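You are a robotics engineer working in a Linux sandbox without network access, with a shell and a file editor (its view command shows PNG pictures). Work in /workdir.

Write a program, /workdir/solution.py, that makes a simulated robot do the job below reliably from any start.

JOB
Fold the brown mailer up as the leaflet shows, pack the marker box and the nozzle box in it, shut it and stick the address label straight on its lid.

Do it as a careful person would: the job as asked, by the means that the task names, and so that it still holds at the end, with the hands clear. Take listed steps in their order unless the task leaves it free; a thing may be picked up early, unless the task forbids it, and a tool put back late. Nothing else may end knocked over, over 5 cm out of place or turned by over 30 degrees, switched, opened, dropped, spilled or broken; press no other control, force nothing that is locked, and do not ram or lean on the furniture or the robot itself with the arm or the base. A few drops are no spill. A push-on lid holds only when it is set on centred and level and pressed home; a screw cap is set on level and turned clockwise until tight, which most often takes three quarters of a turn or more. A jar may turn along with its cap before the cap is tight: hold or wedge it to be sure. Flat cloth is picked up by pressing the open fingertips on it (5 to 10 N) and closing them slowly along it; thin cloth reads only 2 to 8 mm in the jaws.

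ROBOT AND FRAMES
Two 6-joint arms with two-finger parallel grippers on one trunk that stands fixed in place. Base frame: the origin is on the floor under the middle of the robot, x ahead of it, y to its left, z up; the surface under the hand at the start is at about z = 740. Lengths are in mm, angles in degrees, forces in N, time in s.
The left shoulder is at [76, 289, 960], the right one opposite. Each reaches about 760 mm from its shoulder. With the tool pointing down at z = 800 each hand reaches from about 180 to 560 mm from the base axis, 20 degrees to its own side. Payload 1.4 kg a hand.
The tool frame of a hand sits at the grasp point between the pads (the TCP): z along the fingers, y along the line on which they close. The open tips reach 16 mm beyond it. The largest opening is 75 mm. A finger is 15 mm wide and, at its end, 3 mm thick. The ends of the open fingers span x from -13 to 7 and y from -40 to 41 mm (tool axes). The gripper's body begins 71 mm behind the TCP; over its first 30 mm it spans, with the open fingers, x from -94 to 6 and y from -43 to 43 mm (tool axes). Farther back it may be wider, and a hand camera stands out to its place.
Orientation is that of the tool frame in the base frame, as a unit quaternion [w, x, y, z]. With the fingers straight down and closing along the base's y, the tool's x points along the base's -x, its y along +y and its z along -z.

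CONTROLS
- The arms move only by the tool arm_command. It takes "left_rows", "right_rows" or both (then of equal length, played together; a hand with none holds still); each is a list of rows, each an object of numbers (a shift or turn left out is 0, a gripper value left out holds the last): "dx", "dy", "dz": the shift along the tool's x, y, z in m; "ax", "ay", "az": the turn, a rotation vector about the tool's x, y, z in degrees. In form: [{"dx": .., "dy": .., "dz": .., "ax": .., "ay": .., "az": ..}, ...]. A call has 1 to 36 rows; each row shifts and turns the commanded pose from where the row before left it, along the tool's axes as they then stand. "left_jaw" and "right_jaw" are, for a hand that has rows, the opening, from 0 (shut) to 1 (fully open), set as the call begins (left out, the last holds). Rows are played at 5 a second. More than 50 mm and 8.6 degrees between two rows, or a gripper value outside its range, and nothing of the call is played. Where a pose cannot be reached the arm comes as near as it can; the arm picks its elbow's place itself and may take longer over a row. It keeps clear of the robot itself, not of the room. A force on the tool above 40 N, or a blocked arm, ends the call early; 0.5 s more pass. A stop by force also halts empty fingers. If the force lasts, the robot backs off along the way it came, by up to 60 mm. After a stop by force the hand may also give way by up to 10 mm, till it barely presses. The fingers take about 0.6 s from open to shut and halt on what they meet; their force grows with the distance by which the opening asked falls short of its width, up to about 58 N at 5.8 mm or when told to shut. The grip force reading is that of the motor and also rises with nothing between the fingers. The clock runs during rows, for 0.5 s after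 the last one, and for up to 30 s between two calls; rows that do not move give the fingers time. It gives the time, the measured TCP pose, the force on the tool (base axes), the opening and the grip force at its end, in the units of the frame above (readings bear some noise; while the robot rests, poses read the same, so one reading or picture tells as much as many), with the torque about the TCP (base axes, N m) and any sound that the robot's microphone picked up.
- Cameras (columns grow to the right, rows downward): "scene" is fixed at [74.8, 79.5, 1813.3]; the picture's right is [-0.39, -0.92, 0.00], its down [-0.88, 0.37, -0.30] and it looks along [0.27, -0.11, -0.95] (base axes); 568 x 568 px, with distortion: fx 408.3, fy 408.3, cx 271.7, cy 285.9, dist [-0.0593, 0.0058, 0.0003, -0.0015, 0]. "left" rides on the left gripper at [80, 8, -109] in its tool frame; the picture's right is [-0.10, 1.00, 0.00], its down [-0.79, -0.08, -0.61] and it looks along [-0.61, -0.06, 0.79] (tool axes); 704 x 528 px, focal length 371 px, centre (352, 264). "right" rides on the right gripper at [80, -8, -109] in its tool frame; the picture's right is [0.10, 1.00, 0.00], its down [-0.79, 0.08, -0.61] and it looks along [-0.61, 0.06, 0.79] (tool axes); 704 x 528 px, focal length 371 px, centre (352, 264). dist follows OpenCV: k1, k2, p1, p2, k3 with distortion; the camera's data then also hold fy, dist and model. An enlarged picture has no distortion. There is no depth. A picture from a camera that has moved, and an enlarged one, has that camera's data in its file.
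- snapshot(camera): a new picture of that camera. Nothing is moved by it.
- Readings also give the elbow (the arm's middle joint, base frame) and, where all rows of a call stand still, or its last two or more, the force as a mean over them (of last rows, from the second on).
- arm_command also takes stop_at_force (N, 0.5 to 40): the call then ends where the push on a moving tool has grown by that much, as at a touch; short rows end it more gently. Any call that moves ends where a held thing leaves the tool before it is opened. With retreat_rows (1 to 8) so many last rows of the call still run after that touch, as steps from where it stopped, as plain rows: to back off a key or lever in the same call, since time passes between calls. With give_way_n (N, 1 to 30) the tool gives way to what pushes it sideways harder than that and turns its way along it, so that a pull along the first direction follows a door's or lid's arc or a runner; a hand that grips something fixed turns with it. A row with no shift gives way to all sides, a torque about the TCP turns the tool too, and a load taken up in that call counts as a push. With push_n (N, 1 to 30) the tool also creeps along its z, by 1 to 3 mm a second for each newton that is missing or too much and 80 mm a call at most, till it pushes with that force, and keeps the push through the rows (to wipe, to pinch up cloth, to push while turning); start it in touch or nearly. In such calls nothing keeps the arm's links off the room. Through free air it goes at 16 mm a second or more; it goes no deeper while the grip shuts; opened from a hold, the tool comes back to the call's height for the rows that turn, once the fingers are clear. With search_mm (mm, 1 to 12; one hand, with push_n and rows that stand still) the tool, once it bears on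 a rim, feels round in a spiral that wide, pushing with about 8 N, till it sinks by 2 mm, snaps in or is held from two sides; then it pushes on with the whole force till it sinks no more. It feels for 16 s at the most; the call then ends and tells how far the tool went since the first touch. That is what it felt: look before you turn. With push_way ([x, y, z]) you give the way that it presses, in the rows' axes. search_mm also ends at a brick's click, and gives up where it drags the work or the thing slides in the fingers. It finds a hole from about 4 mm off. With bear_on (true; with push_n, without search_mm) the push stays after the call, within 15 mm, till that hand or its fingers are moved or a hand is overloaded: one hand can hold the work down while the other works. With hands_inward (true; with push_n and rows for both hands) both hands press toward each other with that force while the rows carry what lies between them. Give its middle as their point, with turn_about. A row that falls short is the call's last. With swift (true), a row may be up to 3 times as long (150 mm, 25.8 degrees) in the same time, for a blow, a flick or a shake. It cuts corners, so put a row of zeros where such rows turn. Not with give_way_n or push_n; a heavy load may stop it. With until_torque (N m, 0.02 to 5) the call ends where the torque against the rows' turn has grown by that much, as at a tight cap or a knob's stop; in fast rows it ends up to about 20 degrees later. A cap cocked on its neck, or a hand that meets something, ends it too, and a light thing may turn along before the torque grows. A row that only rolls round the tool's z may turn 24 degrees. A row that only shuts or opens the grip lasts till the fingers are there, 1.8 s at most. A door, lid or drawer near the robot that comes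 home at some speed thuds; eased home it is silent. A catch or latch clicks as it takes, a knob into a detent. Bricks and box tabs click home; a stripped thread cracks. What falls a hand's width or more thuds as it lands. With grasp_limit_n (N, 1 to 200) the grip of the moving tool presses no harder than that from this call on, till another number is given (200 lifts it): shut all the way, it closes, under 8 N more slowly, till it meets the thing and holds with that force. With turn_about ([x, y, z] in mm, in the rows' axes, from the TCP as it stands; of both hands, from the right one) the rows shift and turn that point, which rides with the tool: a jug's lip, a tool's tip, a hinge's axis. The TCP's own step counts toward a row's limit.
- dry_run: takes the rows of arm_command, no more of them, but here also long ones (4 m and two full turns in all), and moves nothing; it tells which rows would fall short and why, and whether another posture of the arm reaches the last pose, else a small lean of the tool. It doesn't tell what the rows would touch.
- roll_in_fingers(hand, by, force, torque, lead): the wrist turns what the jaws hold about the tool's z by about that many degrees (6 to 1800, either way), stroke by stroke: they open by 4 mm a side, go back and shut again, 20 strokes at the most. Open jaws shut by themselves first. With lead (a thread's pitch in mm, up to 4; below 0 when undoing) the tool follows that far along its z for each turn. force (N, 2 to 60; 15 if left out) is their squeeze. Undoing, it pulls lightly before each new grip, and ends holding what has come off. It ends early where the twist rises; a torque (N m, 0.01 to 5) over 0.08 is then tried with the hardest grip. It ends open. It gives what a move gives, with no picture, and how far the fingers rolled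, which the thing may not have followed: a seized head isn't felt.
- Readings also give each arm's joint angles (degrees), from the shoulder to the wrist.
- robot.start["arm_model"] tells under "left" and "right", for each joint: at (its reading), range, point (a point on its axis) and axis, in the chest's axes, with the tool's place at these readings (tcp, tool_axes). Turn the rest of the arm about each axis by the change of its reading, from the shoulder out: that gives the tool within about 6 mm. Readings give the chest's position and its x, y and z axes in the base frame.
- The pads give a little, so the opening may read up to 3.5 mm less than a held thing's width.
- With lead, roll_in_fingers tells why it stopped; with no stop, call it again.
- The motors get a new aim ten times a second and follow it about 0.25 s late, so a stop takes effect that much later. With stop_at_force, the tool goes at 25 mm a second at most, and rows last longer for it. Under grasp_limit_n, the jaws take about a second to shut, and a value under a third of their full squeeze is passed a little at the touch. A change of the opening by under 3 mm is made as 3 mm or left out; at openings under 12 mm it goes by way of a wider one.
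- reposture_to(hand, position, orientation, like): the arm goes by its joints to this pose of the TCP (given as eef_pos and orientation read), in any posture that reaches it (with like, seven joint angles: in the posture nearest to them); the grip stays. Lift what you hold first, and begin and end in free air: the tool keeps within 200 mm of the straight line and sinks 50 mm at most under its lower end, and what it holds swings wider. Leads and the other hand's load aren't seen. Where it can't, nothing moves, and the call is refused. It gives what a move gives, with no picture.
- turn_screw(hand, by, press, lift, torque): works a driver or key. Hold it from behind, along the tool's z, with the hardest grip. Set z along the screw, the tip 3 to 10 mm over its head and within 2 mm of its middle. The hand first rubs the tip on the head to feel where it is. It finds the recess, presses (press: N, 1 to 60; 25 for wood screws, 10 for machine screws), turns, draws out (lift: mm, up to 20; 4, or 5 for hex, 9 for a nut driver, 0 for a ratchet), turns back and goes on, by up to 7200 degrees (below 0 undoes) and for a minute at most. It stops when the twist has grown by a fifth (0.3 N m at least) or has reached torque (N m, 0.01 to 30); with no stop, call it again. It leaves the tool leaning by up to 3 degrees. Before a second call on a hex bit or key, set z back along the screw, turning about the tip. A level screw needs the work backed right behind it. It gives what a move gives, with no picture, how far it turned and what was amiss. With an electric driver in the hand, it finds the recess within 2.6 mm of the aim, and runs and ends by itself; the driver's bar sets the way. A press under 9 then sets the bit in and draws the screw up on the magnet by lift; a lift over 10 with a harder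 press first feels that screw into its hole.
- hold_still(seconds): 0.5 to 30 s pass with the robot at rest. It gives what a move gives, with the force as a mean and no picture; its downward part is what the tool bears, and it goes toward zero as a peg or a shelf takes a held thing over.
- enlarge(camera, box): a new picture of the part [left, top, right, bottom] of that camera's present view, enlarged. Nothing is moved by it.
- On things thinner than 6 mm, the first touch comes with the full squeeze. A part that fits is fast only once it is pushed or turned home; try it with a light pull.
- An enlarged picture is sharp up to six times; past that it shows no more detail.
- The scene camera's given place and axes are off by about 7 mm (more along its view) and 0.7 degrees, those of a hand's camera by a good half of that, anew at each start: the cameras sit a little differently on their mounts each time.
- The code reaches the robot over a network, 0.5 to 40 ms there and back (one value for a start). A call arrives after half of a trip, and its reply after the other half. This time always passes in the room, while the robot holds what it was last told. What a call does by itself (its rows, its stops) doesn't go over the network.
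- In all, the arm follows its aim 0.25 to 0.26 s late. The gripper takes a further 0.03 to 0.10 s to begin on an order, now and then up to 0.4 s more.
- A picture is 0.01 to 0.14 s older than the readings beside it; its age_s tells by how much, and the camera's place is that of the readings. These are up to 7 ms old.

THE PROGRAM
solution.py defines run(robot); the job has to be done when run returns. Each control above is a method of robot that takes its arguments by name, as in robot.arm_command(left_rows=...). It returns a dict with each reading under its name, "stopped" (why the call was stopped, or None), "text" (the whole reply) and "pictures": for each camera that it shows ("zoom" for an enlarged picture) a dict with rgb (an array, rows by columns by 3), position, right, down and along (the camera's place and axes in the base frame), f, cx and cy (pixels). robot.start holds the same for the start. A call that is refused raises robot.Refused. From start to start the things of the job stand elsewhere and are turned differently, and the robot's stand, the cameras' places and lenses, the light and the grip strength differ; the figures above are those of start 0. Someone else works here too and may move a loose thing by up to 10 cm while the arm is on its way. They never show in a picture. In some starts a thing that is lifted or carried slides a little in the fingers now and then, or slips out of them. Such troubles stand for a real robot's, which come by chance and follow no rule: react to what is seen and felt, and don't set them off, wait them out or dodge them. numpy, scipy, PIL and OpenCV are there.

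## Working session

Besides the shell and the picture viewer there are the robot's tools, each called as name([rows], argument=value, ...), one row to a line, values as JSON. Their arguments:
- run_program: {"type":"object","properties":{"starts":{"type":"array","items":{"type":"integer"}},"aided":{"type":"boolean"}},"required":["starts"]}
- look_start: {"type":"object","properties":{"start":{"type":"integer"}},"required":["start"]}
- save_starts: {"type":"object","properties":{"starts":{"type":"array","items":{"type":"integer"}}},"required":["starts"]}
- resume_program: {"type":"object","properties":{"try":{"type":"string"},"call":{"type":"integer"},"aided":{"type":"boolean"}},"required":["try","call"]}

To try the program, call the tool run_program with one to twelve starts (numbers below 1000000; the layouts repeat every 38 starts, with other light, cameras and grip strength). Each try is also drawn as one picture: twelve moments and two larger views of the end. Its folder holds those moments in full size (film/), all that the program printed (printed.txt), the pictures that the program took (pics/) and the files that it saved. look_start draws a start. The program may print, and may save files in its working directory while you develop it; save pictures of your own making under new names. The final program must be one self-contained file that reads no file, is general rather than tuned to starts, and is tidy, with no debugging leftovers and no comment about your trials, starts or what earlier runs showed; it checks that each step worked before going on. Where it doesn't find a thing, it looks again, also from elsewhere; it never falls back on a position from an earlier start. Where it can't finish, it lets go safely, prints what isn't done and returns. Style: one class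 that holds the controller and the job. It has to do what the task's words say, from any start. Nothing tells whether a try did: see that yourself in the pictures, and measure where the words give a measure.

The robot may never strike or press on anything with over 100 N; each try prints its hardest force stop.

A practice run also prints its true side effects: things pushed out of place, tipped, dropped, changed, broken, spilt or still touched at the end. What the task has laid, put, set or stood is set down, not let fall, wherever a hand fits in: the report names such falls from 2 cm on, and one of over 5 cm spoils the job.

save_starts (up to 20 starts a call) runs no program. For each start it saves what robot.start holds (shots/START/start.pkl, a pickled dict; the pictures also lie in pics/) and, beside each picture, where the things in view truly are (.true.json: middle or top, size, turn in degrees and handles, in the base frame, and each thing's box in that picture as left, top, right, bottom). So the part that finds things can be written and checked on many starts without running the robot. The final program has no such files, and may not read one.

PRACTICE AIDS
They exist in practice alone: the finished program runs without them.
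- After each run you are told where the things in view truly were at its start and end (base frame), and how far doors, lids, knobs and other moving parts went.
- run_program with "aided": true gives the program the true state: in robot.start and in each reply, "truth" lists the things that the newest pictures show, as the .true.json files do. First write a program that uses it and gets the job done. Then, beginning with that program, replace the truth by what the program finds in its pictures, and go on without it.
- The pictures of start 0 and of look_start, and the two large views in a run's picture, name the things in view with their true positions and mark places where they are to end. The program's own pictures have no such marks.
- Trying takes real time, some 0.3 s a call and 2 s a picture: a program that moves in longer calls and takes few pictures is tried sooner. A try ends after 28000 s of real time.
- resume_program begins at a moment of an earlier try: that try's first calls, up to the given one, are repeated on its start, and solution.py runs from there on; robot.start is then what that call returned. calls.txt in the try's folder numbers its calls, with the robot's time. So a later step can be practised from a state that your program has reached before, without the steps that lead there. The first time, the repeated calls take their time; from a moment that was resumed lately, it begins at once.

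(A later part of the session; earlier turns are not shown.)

```bash
cd /workdir; cat w/ctl.py
```

```text
from geo import *


class Ctl:
    def __init__(self, robot):
        self.robot, self.reading, self.heard = robot, robot.start, ''
        self.dry = None                                          # in a rehearsal: what may be touched, and the least room so far
        chest = pose(self.reading['chest position'], np.array(self.reading['chest axes']).T)
        self.arm = {h: arm_of(self.reading['arm_model'][h], chest) for h in HANDS}
        self.offset = {h: np.zeros(6) for h in HANDS}            # what the joint readings lack
        self.stand = np.eye(4)                                   # how the trunk truly stands
        self.mount = {c: np.zeros(6) for c in (*HANDS, 'scene')}  # error in the pose of each camera
        self.jaw = {h: 75. for h in HANDS}
        self.aim, self.sent, self.goal, self.way, self.load = {}, {}, {}, {}, {}
        self.adrift = {h: False for h in HANDS}
        for h in HANDS:
            self.anchor(h)
        self.lens = {c: self.view(c, self.reading['pictures'][c]) for c in self.mount}
        self.where, self.angles = {}, {n: 0. for n in PANELS}
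        self.share = 0.                                          # how much of the mailer's outline the last look has found
        self.locked, self.packed = (), ()
        self.shifted = self.labelled = self.dabbed = self.straight = False
        self.peeled = None                                       # the grip in which the right hand holds the label
        self.table = 160, 1100                                   # its front and back edge
        self.random = np.random.default_rng(0)

    # ---- readings

    @property
    def M(self):
        return self.where['mailer']

    def call(self, name, **arguments):
        try:
            reply = getattr(self.robot, name)(**arguments)
        except self.robot.Refused as refusal:
            raise RuntimeError(f'the robot refused: {refusal}') from None
        if 'left_eef_pos' in reply:
            self.reading = reply
            self.heard += ' '.join(re.findall(r'heard: (.*)', reply['text']))
        return reply

    def expect(self, fact, trouble):
        if not (fact or self.dry):
            raise RuntimeError(trouble)

    def read(self, h):
        w, *v = self.reading[h + '_orientation']
        return pose(self.reading[h + '_eef_pos'], Rotation.from_quat([*v, w]).as_matrix()) @ TIP

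    def joints(self, h):
        if self.dry:
            return self.goal[h]
        return ik(self.arm[h], self.read(h), np.delete(self.reading[h + '_joint angles'], 2), -5)[0] - PLAY * self.way[h]

    def tool(self, h, q=None):
        """Where the fingertips truly are at these joint readings (the present ones if left out)."""
        return self.stand @ fk(self.arm[h], (self.joints(h) if q is None else q) + self.offset[h])

    def meant(self, h):
        """The pose that the hand was last sent to, in the mailer's frame."""
        return inv(self.M) @ self.tool(h, self.goal[h])

    def at(self, h):
        return inv(self.M) @ self.tool(h)

    def lag(self, h):
        return (self.meant(h) - self.at(h))[:3, 3]

    def anchor(self, h):
        self.aim[h], self.way[h], self.load[h] = self.read(h), np.zeros(6), FREE
        self.goal[h] = self.sent[h] = self.joints(h)

    # ---- planning

    def solve(self, h, G, q=None):
        """Joint readings that put the fingertips at G, or None."""
        for seed in (self.goal[h], HOME) if q is None else (q,):
            q, short = ik(self.arm[h], inv(self.stand) @ G, seed + self.offset[h])
            if short < 3:
                return q - self.offset[h]
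        return None

    def spheres(self, h, q, jaw):
        centres, radii = bulk(self.arm[h], q + self.offset[h], jaw)
        return put(self.stand, centres), radii

    def parts(self, *names):
        return [part for name in names if name in self.where for part in bodies(name, self.where[name], self.angles)]

    def apart(self, h, centres, radii, postures):
        """Free room between spheres of an arm and the rest of the robot, its other arm being as `postures` say."""
        g = OTHER[h]
        others, sizes = self.spheres(g, postures[g], self.jaw[g])
        room = (np.linalg.norm(centres[..., None, :] - others, axis=-1) - sizes - radii[:, None]).min((-1, -2))
        return np.minimum(room + 10 * (postures is self.sent), box_gap(centres, radii, PLATFORM))

    def clearance(self, h, q, jaw, touching=()):
        """Free room round the arm in each posture; `touching` names what it may come close to, or its 'fingers'."""
        centres, radii = self.spheres(h, q, jaw)
        if 'fingers' in touching:
            centres, radii = np.delete(centres, FINGERS, -2), np.delete(radii, FINGERS)
        room = self.apart(h, centres, radii, self.goal)
        if 'table' not in touching:
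            room = np.minimum(room, (centres[..., 2] - radii).min(-1) - TABLE)
        for box in self.obstacles(touching):
            room = np.minimum(room, box_gap(centres, radii, box))
        return room

    def obstacles(self, but):
        return [(F @ body.centre, body.half) for F, body in self.parts(*(name for name in self.where if name not in but))]

    def rehearse(self, M, action, *arguments):
        """The least room that the arms would have for an action with the mailer at M; nothing moves."""
        ghost = copy.copy(self)
        for name in ('where', 'angles', 'goal', 'sent', 'way', 'load', 'jaw'):
            setattr(ghost, name, dict(getattr(self, name)))
        ghost.where['mailer'], ghost.dry = M, SimpleNamespace(touching=('table', 'mailer'), room=99)
        try:
            getattr(ghost, action)(*arguments)
        except RuntimeError:
            return -99
        return ghost.dry.room

    def allow(self, *names):
        """Tells a rehearsal which things the hands may come close to from now on."""
        if self.dry:
            self.dry.touching = 'table', *names

    def route(self, h, end, jaw):
        """Postures from the present one to `end` that keep clear of everything known."""
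        start = self.goal[h]
        need = min(20, *(self.clearance(h, np.array([start, end]), jaw) - 2))
        t = np.linspace(0, 1, 31)
        bumps = np.sin(np.pi * t[:, None] * [1, 2, 3])
        line = start + t[:, None] * (end - start)
        wanted = np.minimum(20, need + 150 * np.minimum(t, 1 - t))
        if (self.clearance(h, line, jaw) > wanted - 1).all():
            return line
        low, high = self.arm[h].range.T + np.array([[3], [-3]]) - self.offset[h]
        best = np.zeros((3, 6))
        for attempt in range(40):
            tries = best + self.random.normal(size=(24, 3, 6)) * np.array([[12], [7], [4]]) * self.random.random((24, 1, 1))
            tries[0] = best
            paths = np.clip(line + bumps @ tries, np.minimum(low, line), np.maximum(high, line))
            lack = np.maximum(wanted - self.clearance(h, paths, jaw), 0)
            pick = np.argmin(lack.sum(1) + lack.max(1) + .02 * np.abs(tries).sum((1, 2)))
            best = tries[pick]
            if lack[pick].max() < (1 if attempt < 25 else 8):
                return paths[pick]
        raise RuntimeError(f'no clear way for the {h} hand')

    # ---- moving

    def place(self, p, R, force=O, moment=O):
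        """A waypoint given in the mailer's frame: fingertip pose, and the force and moment to exert there."""
        return self.M @ pose(p, R), np.r_[self.M[:3, :3] @ force, self.M[:3, :3] @ moment]

    def rows(self, h, poses):
        """Rows that take the hand's aim through the poses, and for each row the pose that it heads for."""
        rows, heads = [], []
        for k, B in enumerate(poses):
            A = self.aim[h]
            far, turn = gap(A @ inv(TIP), B @ inv(TIP))
            n = int(max(far / 44, turn / 8)) + 1
            if len(rows) + n > 36:
                break
            for i in range(1, n + 1):
                G = between(A, B, i / n)
                D = TIP @ inv(self.aim[h]) @ G @ inv(TIP)
                rows.append(dict(zip(('dx', 'dy', 'dz', 'ax', 'ay', 'az'), map(float, [*D[:3, 3] / 1000, *rotvec(D[:3, :3])]))))
                heads.append(k)
                self.aim[h] = G
        return rows, heads

    def play(self, h, postures, **options):
        """Sends the hand through the postures. A flap that parts from the fingers only interrupts it."""
        if self.dry:
            self.sent[h] = postures[-1]
            return
        poses, g = list(fk(self.arm[h], np.array(postures))), OTHER[h]
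        for _ in range(12):
            rows, heads = self.rows(h, poses)
            reply = self.call('arm_command', **{h + '_rows': rows, h + '_jaw': self.jaw[h] / 75}, **options)
            stopped = reply['stopped'] or ''
            if 'left the tool' in stopped:
                held = self.aim[g]
                for hand in HANDS:
                    self.aim[hand], self.adrift[hand] = self.read(hand), True
                self.call('arm_command', **{g + '_rows': self.rows(g, [held])[0]})
                row = re.search(r'row (\d+)', stopped)
                poses = poses[heads[min(int(row[1]), len(heads)) - 1] if row else 0:]
            elif stopped or 'out of reach' in reply['text']:
                break
            else:
                poses = poses[heads[-1] + 1:]
                if not poses:
                    self.sent[h] = postures[-1]
                    return
        for hand in HANDS if stopped else (h,):
            self.anchor(hand)
            self.adrift[hand] = True
        raise RuntimeError(f"the {h} arm was stopped: {stopped or 'out of reach'}")

    def follow(self, h, path, firm=False, **options):
        """Plays (posture, load) pairs, leading each joint by what the load and its friction hold back.
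        If `firm`, the lead against friction keeps its direction, so that a hand that presses on something goes on pressing."""
        arm, postures = self.arm[h], []
        gives, strain = map(np.array, zip(*(yielding(arm, q, load) for q, load in [(self.goal[h], self.load[h]), *path])))
        last, *leads = np.array([self.goal[h], *(q for q, _ in path)]) + gives / np.maximum(strain, 1)[:, None]
        for lead in leads:
            self.way[h] = np.clip(self.way[h] + (lead - last) / .1 * (not firm), -1, 1)
            postures.append(lead + DEAD * self.way[h])
            last = lead
        self.goal[h], self.load[h] = path[-1]
        if self.dry:
            self.dry.room = min(self.dry.room, self.clearance(h, np.array([q for q, _ in path]), self.jaw[h], self.dry.touching).min(),
                                self.apart(h, *self.spheres(h, np.array(postures), self.jaw[h]), self.sent).min(), 100 * (1.2 - strain.max()))
        self.play(h, postures, **options)

    def move(self, h, waypoints, step=20, turn=6, **options):
        """Straight lines through the waypoints, at most `step` mm and `turn` degrees a row."""
        q, load, path = self.goal[h], self.load[h], []
        A = self.tool(h, q)
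        for B, wanted in waypoints:
            far, angle = gap(A, B)
            change = np.linalg.norm((wanted - load) * [1, 1, 1, .01, .01, .01])
            n = int(max(far / step, angle / turn, change / step * 5) - .01) + 1
            for i in range(1, n + 1):
                q = self.solve(h, between(A, B, i / n), q)
                if q is None:
                    raise RuntimeError(f'the {h} hand cannot reach {B[:3, 3].round()}')
                path.append((q, load + (wanted - load) * i / n))
            A, load = B, wanted
        self.follow(h, path, **options)

    def travel(self, h, waypoint, jaw=None):
        """Goes to a pose through free air, round whatever is in the way."""
        end = self.solve(h, waypoint[0])
        if end is None:
            raise RuntimeError(f'the {h} hand cannot reach {waypoint[0][:3, 3].round()}')
        jaw = self.jaw[h] if jaw is None else jaw
        path = np.array([end, end]) if self.dry else self.route(h, end, max(jaw, self.jaw[h]))
        run = np.r_[0, np.cumsum(np.abs(np.diff(path, axis=0) * [1.5, 1.3, 1.3, 1, 1, .8]).max(1))] + np.linspace(0, 1e-6, len(path))
        marks = np.linspace(0, run[-1], int(run[-1] / 6) + 2)[1:]
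        self.jaw[h] = jaw
        self.follow(h, [(q, FREE) for q in np.array([np.interp(marks, run, joint) for joint in path.T]).T])
        if self.adrift[h] and not self.dry:
            self.realign(h)

    def realign(self, h):
        """After a stop the robot's aim is not quite known: names it outright."""
        G = self.aim[h] @ inv(TIP)
        self.call('reposture_to', hand=h, position=G[:3, 3].tolist(), orientation=np.roll(Rotation.from_matrix(G[:3, :3]).as_quat(), 1).tolist())
        self.adrift[h] = False

    def grip(self, h, jaw, limit=200):
        self.jaw[h] = jaw
        self.play(h, [self.sent[h]] * 4, grasp_limit_n=limit)
        return self.reading[h + '_width']

    def settle(self, h, within=1.):
        """Nudges the joints past their friction till the fingertips are where they were sent."""
        for _ in range(4):
            q = self.joints(h)
            if gap(self.tool(h, q), self.tool(h, self.goal[h]))[0] < within:
                return
            error = self.goal[h] - q
            moving = np.abs(error) > .04
            taut = (self.sent[h] - q) * np.sign(error) > .7 * DEAD
            self.way[h] = np.where(moving, np.sign(error), self.way[h])
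            self.play(h, [np.where(moving, np.where(taut, self.sent[h] + error, self.goal[h] + .8 * DEAD * np.sign(error)), self.sent[h])])

    def wait(self, seconds):
        if not self.dry:
            self.call('hold_still', seconds=seconds)

    def lift(self, h, by=40, way=Z):
        """Takes the load off, then draws the hand away."""
        G = self.meant(h)
        self.move(h, [self.place(G[:3, 3] + way * d, G[:3, :3]) for d in (2, by)])

    def park(self, h):
        """Takes the hand out of the way, farther where it would hide the mailer from the scene camera."""
        g, eye = SIDE[h], self.lens['scene'].C[:3, 3]
        x, y = self.M[:2, 3] if 'mailer' in self.where else (400, 0)
        rays = unit(np.array([(x + a, y + b, TABLE + 30) for a in range(-100, 201, 50) for b in range(-150, 151, 50)]) - eye)
        options = []
        for cost, p, camera in ((0, [290, -g * 400, 930], [-1, -g * .7, 0]), (.1, [120, -g * 520, 960], [-1, g * .3, 0])):
            G = pose(p, tilt(unit(camera)))
            centres, radii = self.spheres(h, self.solve(h, G, HOME), 75)
            hidden = (np.linalg.norm(np.cross((centres - eye)[:, None], rays), axis=-1) < 1.2 * radii[:, None]).any(0)
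            options.append((cost + hidden.mean(), G))
        G = min(options, key=lambda option: option[0])[1]
        if gap(G, self.tool(h, self.goal[h]))[0] > 30:
            self.travel(h, (G, FREE))
        if self.jaw[h] < 75 and not (self.peeled and h == 'right'):
            self.grip(h, 75)
```

```bash
cd /workdir; cat w/eye.py
```

```text
from ctl import *


class Eye(Ctl):
    # ---- seeing

    def view(self, camera, picture):
        """A picture with its camera's pose on what carries it, and that carrier's joint readings."""
        U, _, V = np.linalg.svd(np.c_[picture['right'], picture['down'], picture['along']])
        given, fixed = pose(picture['position'], U @ V), camera == 'scene'
        view = SimpleNamespace(camera=camera, rgb=picture['rgb'], f=picture['f'], centre=np.array([picture['cx'], picture['cy']]),
                               seat=given if fixed else inv(self.read(camera)) @ given, q=None if fixed else self.joints(camera))
        view.C = self.eye(view, view.q)
        return view

    def eye(self, view, q):
        """The true pose of a view's camera when its arm reads q."""
        error = self.mount[view.camera]
        seat = pose(view.seat[:3, 3] + error[:3], rot(error[3:]) @ view.seat[:3, :3])
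        return seat if q is None else self.tool(view.camera, q) @ seat

    def hide(self, view, names=()):
        """Marks what the arms and the named things cover in a view, and with these things all that lies off the table."""
        view.hidden = silhouette(view.rgb.shape[:2], self.parts(*names), lambda P: project(view, P)[0])
        view.hidden = cv2.dilate(view.hidden, np.ones((9, 9), 'u1'))
        if names:
            v, u = np.indices(view.hidden.shape, 'f4')
            dx, dz = ((u - view.centre[0]) * row[0] + (v - view.centre[1]) * row[1] + view.f * row[2] for row in view.C[[0, 2]])
            x = view.C[0, 3] + dx * (TABLE - view.C[2, 3]) / np.minimum(dz, -1)
            view.hidden[(x < self.table[0]) | (x > self.table[1])] = 1
        for h in HANDS:
            centres, radii = self.spheres(h, self.joints(h), self.reading[h + '_width'])
            for u, scale, r in zip(*project(view, centres), radii):
                if scale * r < .45 * view.f:
                    cv2.circle(view.hidden, u.round().astype(int).tolist(), int(scale * (1.2 * r + 4)), 1, -1)
        return view

    def shoot(self, camera, points=None, names=()):
        """A new picture; that of the scene camera is enlarged to the points."""
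        if camera != 'scene':
            return self.hide(self.view(camera, self.call('snapshot', camera=camera)['pictures'][camera]), names)
        u, size = project(self.lens[camera], points)[0], len(self.lens[camera].rgb)
        half = np.clip(np.ptp(u, axis=0).max() / 2 + 12, 45, size / 2)
        middle = np.clip((u.min(0) + u.max(0)) / 2, half, size - half)
        return self.hide(self.view(camera, self.call('enlarge', camera=camera, box=[*map(float, middle - half), *map(float, middle + half)])['pictures']['zoom']), names)

    def views(self, name, cameras=('scene', *HANDS), margin=25):
        """New pictures from those cameras that have the thing in sight."""
        parts, views = self.parts(name), []
        others = [n for n in self.where if n != name] if name == 'mailer' else []
        for camera in cameras:
            lens = SimpleNamespace(**vars(self.lens[camera]))
            lens.C = self.eye(lens, None if camera == 'scene' else self.joints(camera))
            if len(self.contour(self.hide(lens, others), parts)[0]) > 15:
                points = corners_of(parts)
                views.append(self.shoot(camera, np.r_[points + margin, points - margin, points + margin * (X - Y), points - margin * (X - Y)], others))
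        return views

    def contour(self, view, parts):
        """The rim points (level, index) that bound a thing's silhouette in a view, and the way out of it at each."""
        P, along = rims_of(parts), np.concatenate([body.along @ F[:3, :3].T for F, body in parts])
        out = unit(np.cross(along, P[0] - view.C[:3, 3]) + 1e-9)
        out = np.array([-out, out]) * np.where((out * (P[1] - P[0])).sum(-1) < 0, -1, 1)[:, None]
        u, scale = project(view, P)
        mask = silhouette(view.rgb.shape[:2], parts, lambda Q: project(view, Q)[0]) | view.hidden
        clear = (sample(view.hidden, u, 1) == 0) & (scale < view.f / 30)
        for far in (.3, 3):
            clear &= sample(mask, project(view, P + out * (far + 1.5 / scale)[..., None])[0], 1) == 0
        level, index = np.nonzero(clear)
        return level, index, out[level, index]

    def fit(self, views, name, M, spread, hinges=None, reaches=(14, 9, 6, 4, 2.5, 2), wobble=1.):
        """Moves a thing's model, within `spread` and the hinges' spreads, till its silhouette meets the pictures' edges.
        Each view may be turned a little as well, since no camera is quite where it is thought to be."""
        hinges = hinges or {}
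        images, count = [likeness(view.rgb, name, project(view, M[:3, 3])[1]) for view in views], 6 + len(hinges)
        prior = np.r_[spread, list(hinges.values()), np.repeat([wobble * (.03 if view.camera == 'scene' else .3) for view in views], 3)] ** -2.

        def state(x):
            return M @ nudge(x), {**self.angles, **{n: self.angles[n] + d for n, d in zip(hinges, x[6:])}}

        x = np.zeros(len(prior))
        for reach in reaches:
            parts = bodies(name, *state(x))
            P = rims_of(parts)
            slopes = np.array([(rims_of(bodies(name, *state(x + .05 * e))) - P) / .05 for e in np.eye(len(x))[:count]])
            J, misses, shown = [np.zeros((0, len(x)))], [np.zeros(0)], 0
            for k, view, image in zip(range(count, len(x), 3), views, images):
                level, index, out = self.contour(view, parts)
                rays = P[level, index] - view.C[:3, 3]
                points = view.C[:3, 3] + rays @ rot(x[k:k + 3]).T
                steps = np.maximum(reach / 14, .4 / project(view, points)[1])[:, None] * np.arange(-17, 18)
                u = project(view, points[:, None] + out[:, None] * steps[..., None])[0]
                values, covered = np.cumsum(sample(image, u), 1), np.cumsum(sample(view.hidden, u, 1), 1)
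                edges = (2 * values[:, 4:-4] - values[:, :-8] - values[:, 8:]) / 4 * (covered[:, 8:] == covered[:, :-8])
                peak = np.clip((edges * (1 - np.linspace(-.6, .6, edges.shape[1]) ** 2)).argmax(1), 1, edges.shape[1] - 2)
                a, b, c = (edges[np.arange(len(peak)), peak + i] for i in (-1, 0, 1))
                miss = (peak - 12.5 + np.clip((a - c) / (2 * (a - 2 * b + c) - 1e-6), -1, 1)) * steps[:, 18]
                rows = np.zeros((len(index), len(x)))
                rows[:, :count], rows[:, k:k + 3] = (slopes[:, level, index] * out).sum(-1).T, np.radians(np.cross(rays, out))
                J.append(rows[b > .14])
                misses.append(miss[b > .14])
                shown += len(index)
            J, misses, d = np.concatenate(J), np.concatenate(misses), np.zeros(len(x))
            for _ in range(5):
                rest = misses - J @ d
                weight = 1 / (1 + (rest / max(.9, reach / 4)) ** 2) / 6
                known = J.T @ (J * weight[:, None]) + np.diag(prior)
                d = np.linalg.solve(known, J.T @ (weight * misses) - prior * x)
            x = x + d
        met = np.sum(np.abs(rest) < 1.8)
        return SimpleNamespace(M=state(x)[0], angles=state(x)[1], met=met, share=met / max(shown, 1), cov=np.linalg.inv(known)[:6, :6])

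    def search(self, views, name, middle, span, yaws, z=None, cell=4, whole=True):
        """The pose within `span` of `middle` where a thing's silhouette stands out best in the pictures."""
        z = (TABLE if name == 'mailer' else SHAPES[name][0]) if z is None else z
        size = np.linalg.norm(corners_of(bodies(name, np.eye(4), self.angles)), axis=1).max()
        k, (m, n) = int(1.15 * size / cell) + 8, (np.ones(2) * span / cell).astype(int)
        grid = np.stack(np.meshgrid(np.arange(-m - k, m + k + 1) * cell + middle[0], np.arange(-n - k, n + k + 1) * cell + middle[1], z, indexing='ij'), -1)[:, :, 0]
        tops = []
        for view in views:
            u = project(view, grid)[0]
            seen = (sample(view.hidden, u, 1) == 0).astype('f4')
            tops.append((seen, seen * sample(likeness(view.rgb, name, whole * project(view, grid[m + k, n + k])[1]), u)))
        best = []
        for yaw in yaws:
            sums, parts = np.zeros((2, 2, 2 * m + 1, 2 * n + 1)), bodies(name, flat(*middle[:2], yaw, z), self.angles)
            for view, top in zip(views, tops):
                eye = view.C[:3, 3]
                inside = silhouette((2 * k + 1,) * 2, parts, lambda P: ((eye + (P - eye) * (eye[2] - z) / np.maximum(eye[2] - P[:, 2:], 20))[:, 1::-1] - middle[1::-1]) / cell + k)
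                ring = cv2.dilate(inside, np.ones((9, 9), 'u1')) - inside
                sums += [[cv2.matchTemplate(image, (mask / max(mask.sum(), 1)).astype('f4'), cv2.TM_CCORR) for image in top] for mask in (inside, ring)]
            means = sums[:, 1] / (sums[:, 0] + 1e-3)
            score = (means[0] - means[1]) * np.sqrt(np.clip(sums[:, 0].min(0) / .8, 0, 1))
            i, j = np.unravel_index(score.argmax(), score.shape)
            best.append((score[i, j], middle[0] + (i - m) * cell, middle[1] + (j - n) * cell, yaw))
        score, *found = max(best)
        return flat(*found, z), score

    def vantages(self, h, point, count, far=(190, 340)):
        """Postures, as unlike each other as may be, in which the hand's camera looks at the point."""
        q = self.random.uniform([-95, -10, 20, -50, 50, -108], [95, 100, 150, 80, 130, 108], (60000, 6))
        tools = self.tool(h, q)
        seen = np.einsum('nji,nj->ni', tools[:, :3, :3], point - tools[:, :3, 3])
        Q = put(inv(self.lens[h].seat), seen)
        q = q[(tools[:, 2, 2] < -.6) & (Q[:, 2] > far[0]) & (Q[:, 2] < far[1]) & (np.abs(Q[:, 0]) < .4 * Q[:, 2]) &
              (np.abs(Q[:, 1] / Q[:, 2] + .28) < .22) & (np.abs(tools[:, 1, 3] - point[1]) < 200) &
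              (tools[:, 2, :3] @ self.lens[h].seat[:3, 3] + tools[:, 2, 3] > point[2] + 175)]
        q = q[self.clearance(h, q, 75) > 45]
        chosen = []
        while len(chosen) < min(count, len(q)):
            apart = [np.linalg.norm((q - p) * [1, 1, 1, 1, 1.5, .7], axis=1) for p in chosen or [q.mean(0)]]
            chosen.append(q[np.min(apart, 0).argmax() if chosen else apart[0].argmin()])
        return sorted(chosen, key=lambda p: p[5])

    def find(self, views, name, middle=(450, 0), span=(280, 620), z=None):
        """Searches the pictures for a thing and fits it there; None if nothing looks like it."""
        cell, least = {'mailer': (6, .35), 'leaflet': (6, .33), 'board': (4, .3), 'label': (3, .6)}.get(name, (3, .22))
        yaws = np.arange(*{'mailer': (-180, 180), 'leaflet': (-120, -59)}.get(name, (-180, 0)), 6)
        M, score = self.search(views, name, np.array(middle), np.array(span), yaws, z, cell, False)
        M, near = self.search(views, name, M[:3, 3], 10 * cell, yaws, z, cell)
        if max(score, near * (name not in BOXES)) < least:
            return None
        M = self.search(views, name, M[:3, 3], 5 * cell, yaw_of(M) + np.arange(-6, 7, 2), z, cell)[0]
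        return self.refine(views, name, M)

    def refine(self, views, name, M):
        return self.fit(views, name, M, [12, 12, .01, .01, .01, 5], reaches=(12, 8, 5, 3, 2))

    def discover(self, *names, least=0):
        """Finds things on the table. The hands look from at least so many more places, and from others while any is missing."""
        views = [self.shoot('scene', np.array([(x, y, TABLE) for x in (150, 750) for y in (-620, 620)]))] + [self.shoot(h) for h in HANDS]
        missing = list(names)
        for count, (h, x, y) in enumerate(((None, 0, 0), ('left', 460, 340), ('right', 480, -390), ('left', 380, 120), ('right', 380, -150),
                                           ('left', 350, 420), ('right', 350, -480))):
            for q in self.vantages(h, np.array([x, y, TABLE + 40]), 1, (300, 440)) if h else ():
                self.travel(h, (self.tool(h, q), FREE), 75)
                views.append(self.shoot(h))
                self.park(h)
            for name in list(missing) * (count >= least):
                near = {'mailer': ((400, -40), (210, 350)), 'leaflet': ((620, 0), (240, 620)),
                        'board': (self.where.get(BOXES[0], np.eye(4))[:2, 3], (140, 140))}
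                if fit := self.find(views, name, *near.get(name, ())):
                    self.where[name] = fit.M
                    missing.remove(name)
            if not missing:
                return
        raise RuntimeError(f"cannot find the {' or the '.join(missing)}")

    def scan(self, views, M, hinge):
        """The angle of a hinge at which the mailer's silhouette best covers the brown in the pictures."""
        angles = np.arange(0, 97, 4)
        gains = -np.abs(angles - self.angles[hinge]) * 8.
        for view in views:
            worth = (np.clip(likeness(view.rgb, 'mailer'), 0, 1) - .5) * (view.hidden == 0) / project(view, M[:3, 3])[1] ** 2
            for i, angle in enumerate(angles):
                parts = bodies('mailer', M, {**self.angles, hinge: angle})
                gains[i] += worth[silhouette(worth.shape, parts, lambda P: project(view, P)[0]) > 0].sum()
        return float(angles[gains.argmax()])

    def match(self, views, M, hinges):
        """Fits the mailer from M on: first its place, then the angles of the named hinges as well."""
        spread, before = [8, 8, .01, .01, .01, 3], self.angles
        fit = self.fit(views, 'mailer', M, spread)
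        if hinges:
            self.angles = dict(before)
            for hinge in hinges:
                self.angles[hinge] = self.scan(views, fit.M, hinge)
            fit = self.fit(views, 'mailer', fit.M, spread, dict.fromkeys(hinges, 5))
        self.angles = before
        return fit

    def look(self, *hinges):
        """Finds the mailer anew, with the angles of the named hinges. Tells how far it lies from where it was thought to be."""
        if self.dry:
            return 0
        before = self.M
        fit = self.match(self.views('mailer'), before, hinges)
        if fit.share < .65:
            views = self.views('mailer', margin=120)
            moved = self.match(views, self.search(views, 'mailer', before[:3, 3], 140, yaw_of(before) + np.arange(-40, 41, 4))[0], hinges)
            fit = moved if moved.share > fit.share + .1 else fit
        self.where['mailer'], self.angles, self.share = flat(*fit.M[:2, 3], yaw_of(fit.M)), fit.angles, fit.share
        far, turn = gap(before, self.M)
        return far + 2 * turn

    def locate(self, name, cameras):
        """Finds a small thing anew near its last place, and gives up the move if it has gone."""
        if not self.dry:
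            before, views = self.where[name], self.views(name, cameras, 40)
            fit, found = self.refine(views, name, before), self.find(views, name, before[:2, 3], (45, 45), before[2, 3])
            self.expect(found, f'the {name} is not where it was')
            fit = found if found.met > 1.1 * fit.met else fit
            self.where[name] = M = fit.M if fit.M[:3, 0] @ before[:3, 0] > 0 else fit.M @ flat(0, 0, 180, 0)
            self.expect(fit.share > .45 and gap(M, before)[0] < 22 and gap(M, before)[1] < 20, f'the {name} has moved')

    def fingertips(self, h, views):
        """Pixels of the open fingers' ends, which are dark in all of the hand's pictures."""
        red, lens = np.max([view.rgb[..., 0] for view in views], 0).astype('f4'), SimpleNamespace(**vars(self.lens[h]))
        lens.C, found = lens.seat, []
        for u, v in project(lens, FINGER_ENDS)[0].astype(int):
            patch = cv2.resize(red[v - 40:v + 50, u - 40:u + 40], None, fx=4, fy=4, interpolation=cv2.INTER_CUBIC)
            dark = patch < (np.percentile(patch[:80], 30) + np.percentile(patch[-100:], 15)) / 2
            _, labels, sizes, _ = cv2.connectedComponentsWithStats(cv2.morphologyEx(dark.astype('u1'), cv2.MORPH_OPEN, np.ones((9, 9), 'u1')))
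            rows, columns = np.nonzero(labels == 1 + sizes[1:, 4].argmax())
            found.append([u - 40.5 + (columns[rows < rows.min() + 12].mean() + .5) / 4, v - 40.5 + rows.min() / 4])
        return np.array(found)

    def adjust(self, sights, ends):
        """Solves for the errors of joints, trunk and cameras that make all sights of the flat blank agree."""
        spread = np.r_[np.tile([1, 1, 1, 2, 2.5, 2.5, 3, 3, 3, .3, .3, .3], 2), 10, 10, 8, .5, .5, 1, 5, .5, 1, 30, 30, 10]
        start, trunk = self.M, pose([0, 0, 900])
        weights = [np.linalg.inv(np.linalg.cholesky(cov / 4 + np.diag([.7] * 3 + [.17] * 3) ** 2 * (view.camera != 'scene'))) for view, _, cov in sights]

        def misses(x):
            errors = x * spread
            for i, h in enumerate(HANDS):
                self.offset[h], self.mount[h] = errors[12 * i:12 * i + 6], errors[12 * i + 6:12 * i + 12]
            self.mount['scene'], self.stand = errors[24:30], trunk @ nudge(np.r_[0, 0, errors[30:33], 0]) @ inv(trunk)
            self.where['mailer'], out = start @ flat(*errors[33:], 0), [x]
            for (view, seen, _), weight in zip(sights, weights):
                E = inv(self.eye(view, view.q) @ seen) @ self.M
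                out.append(weight @ np.r_[E[:3, 3], np.degrees(cv2.Rodrigues(E[:3, :3])[0][:, 0])])
            for h in HANDS:
                lens = SimpleNamespace(**{**vars(self.lens[h]), 'C': self.eye(self.lens[h], None)})
                out.append((project(lens, FINGER_ENDS)[0] - ends[h]).ravel() / .8)
            return np.concatenate(out)

        x = np.zeros(36)
        for scale in (100, 10, 4, 3, 3):
            rest = misses(x)
            J = np.array([misses(x + 1e-3 * e) - rest for e in np.eye(36)]).T * 1e3
            weight = np.r_[np.ones(36), 1 / (1 + (rest[36:] / scale) ** 2)]
            x -= np.linalg.solve(J.T @ (J * weight[:, None]), J.T @ (weight * rest))
        return misses(x)

    def calibrate(self):
        """Looks at the flat blank from many postures to learn where the hands and cameras truly are."""
        for _ in range(3):
            views = self.views('mailer', ['scene'])
            for h in HANDS:
                for q in self.vantages(h, self.M[:3, 3], 9):
                    self.travel(h, (self.tool(h, q), FREE), 75)
                    views.append(self.shoot(h, names=['leaflet', 'board']))
                self.park(h)
            if self.solve_errors(views + self.views('mailer', ['scene'])):
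                return
            self.discover('mailer')
        raise RuntimeError('the pictures of the blank do not agree')

    def solve_errors(self, views):
        """Calibrates from pictures of the flat blank and finds the table's edge; false if the blank moved between them."""
        ends = {h: self.fingertips(h, [view for view in views if view.camera == h]) for h in HANDS}
        for reaches in ((24, 16, 10, 6, 4, 2.5, 2), (8, 5, 3, 2, 2)):
            sights = []
            for view in views:
                view.C, M = self.eye(view, view.q), self.M
                if reaches[0] > 10:
                    M = self.search([view], 'mailer', M[:3, 3], 42, yaw_of(M) + np.arange(-6, 7, 3), cell=6)[0]
                fit = self.fit([view], 'mailer', M, [30, 30, 20, 4, 4, 4], reaches=reaches, wobble=.01)
                if fit.share > .6 and fit.met > 30:
                    sights.append((view, inv(view.C) @ fit.M, fit.cov))
            misses = self.adjust(sights, ends)[36:-8].reshape(-1, 6)
        good = [view.camera for (view, _, _), miss in zip(sights, misses) if np.linalg.norm(miss) < 8]
        ahead = np.arange(160, 1100, 3.)
        grid, sums = np.array([[(x, y, TABLE) for y in range(-300, 301, 10)] for x in ahead]), np.zeros((2, len(ahead)))
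        for view in views:
            view.C = self.eye(view, view.q)
            u = project(view, grid)[0]
            seen = sample(view.hidden | silhouette(view.hidden.shape, self.parts('mailer'), lambda P: project(view, P)[0]), u, 1) == 0
            sums += (seen * (sample(likeness(view.rgb, 'mailer'), u) > .45)).sum(1), seen.sum(1)
        off = ahead[sums[0] > .5 * sums[1] + 5]
        self.table = off[off < self.M[0, 3] - 100].max(initial=160), off[off > self.M[0, 3] + 250].min(initial=1100)
        return min(map(good.count, HANDS)) >= 5 and good.count('scene') == 2
```

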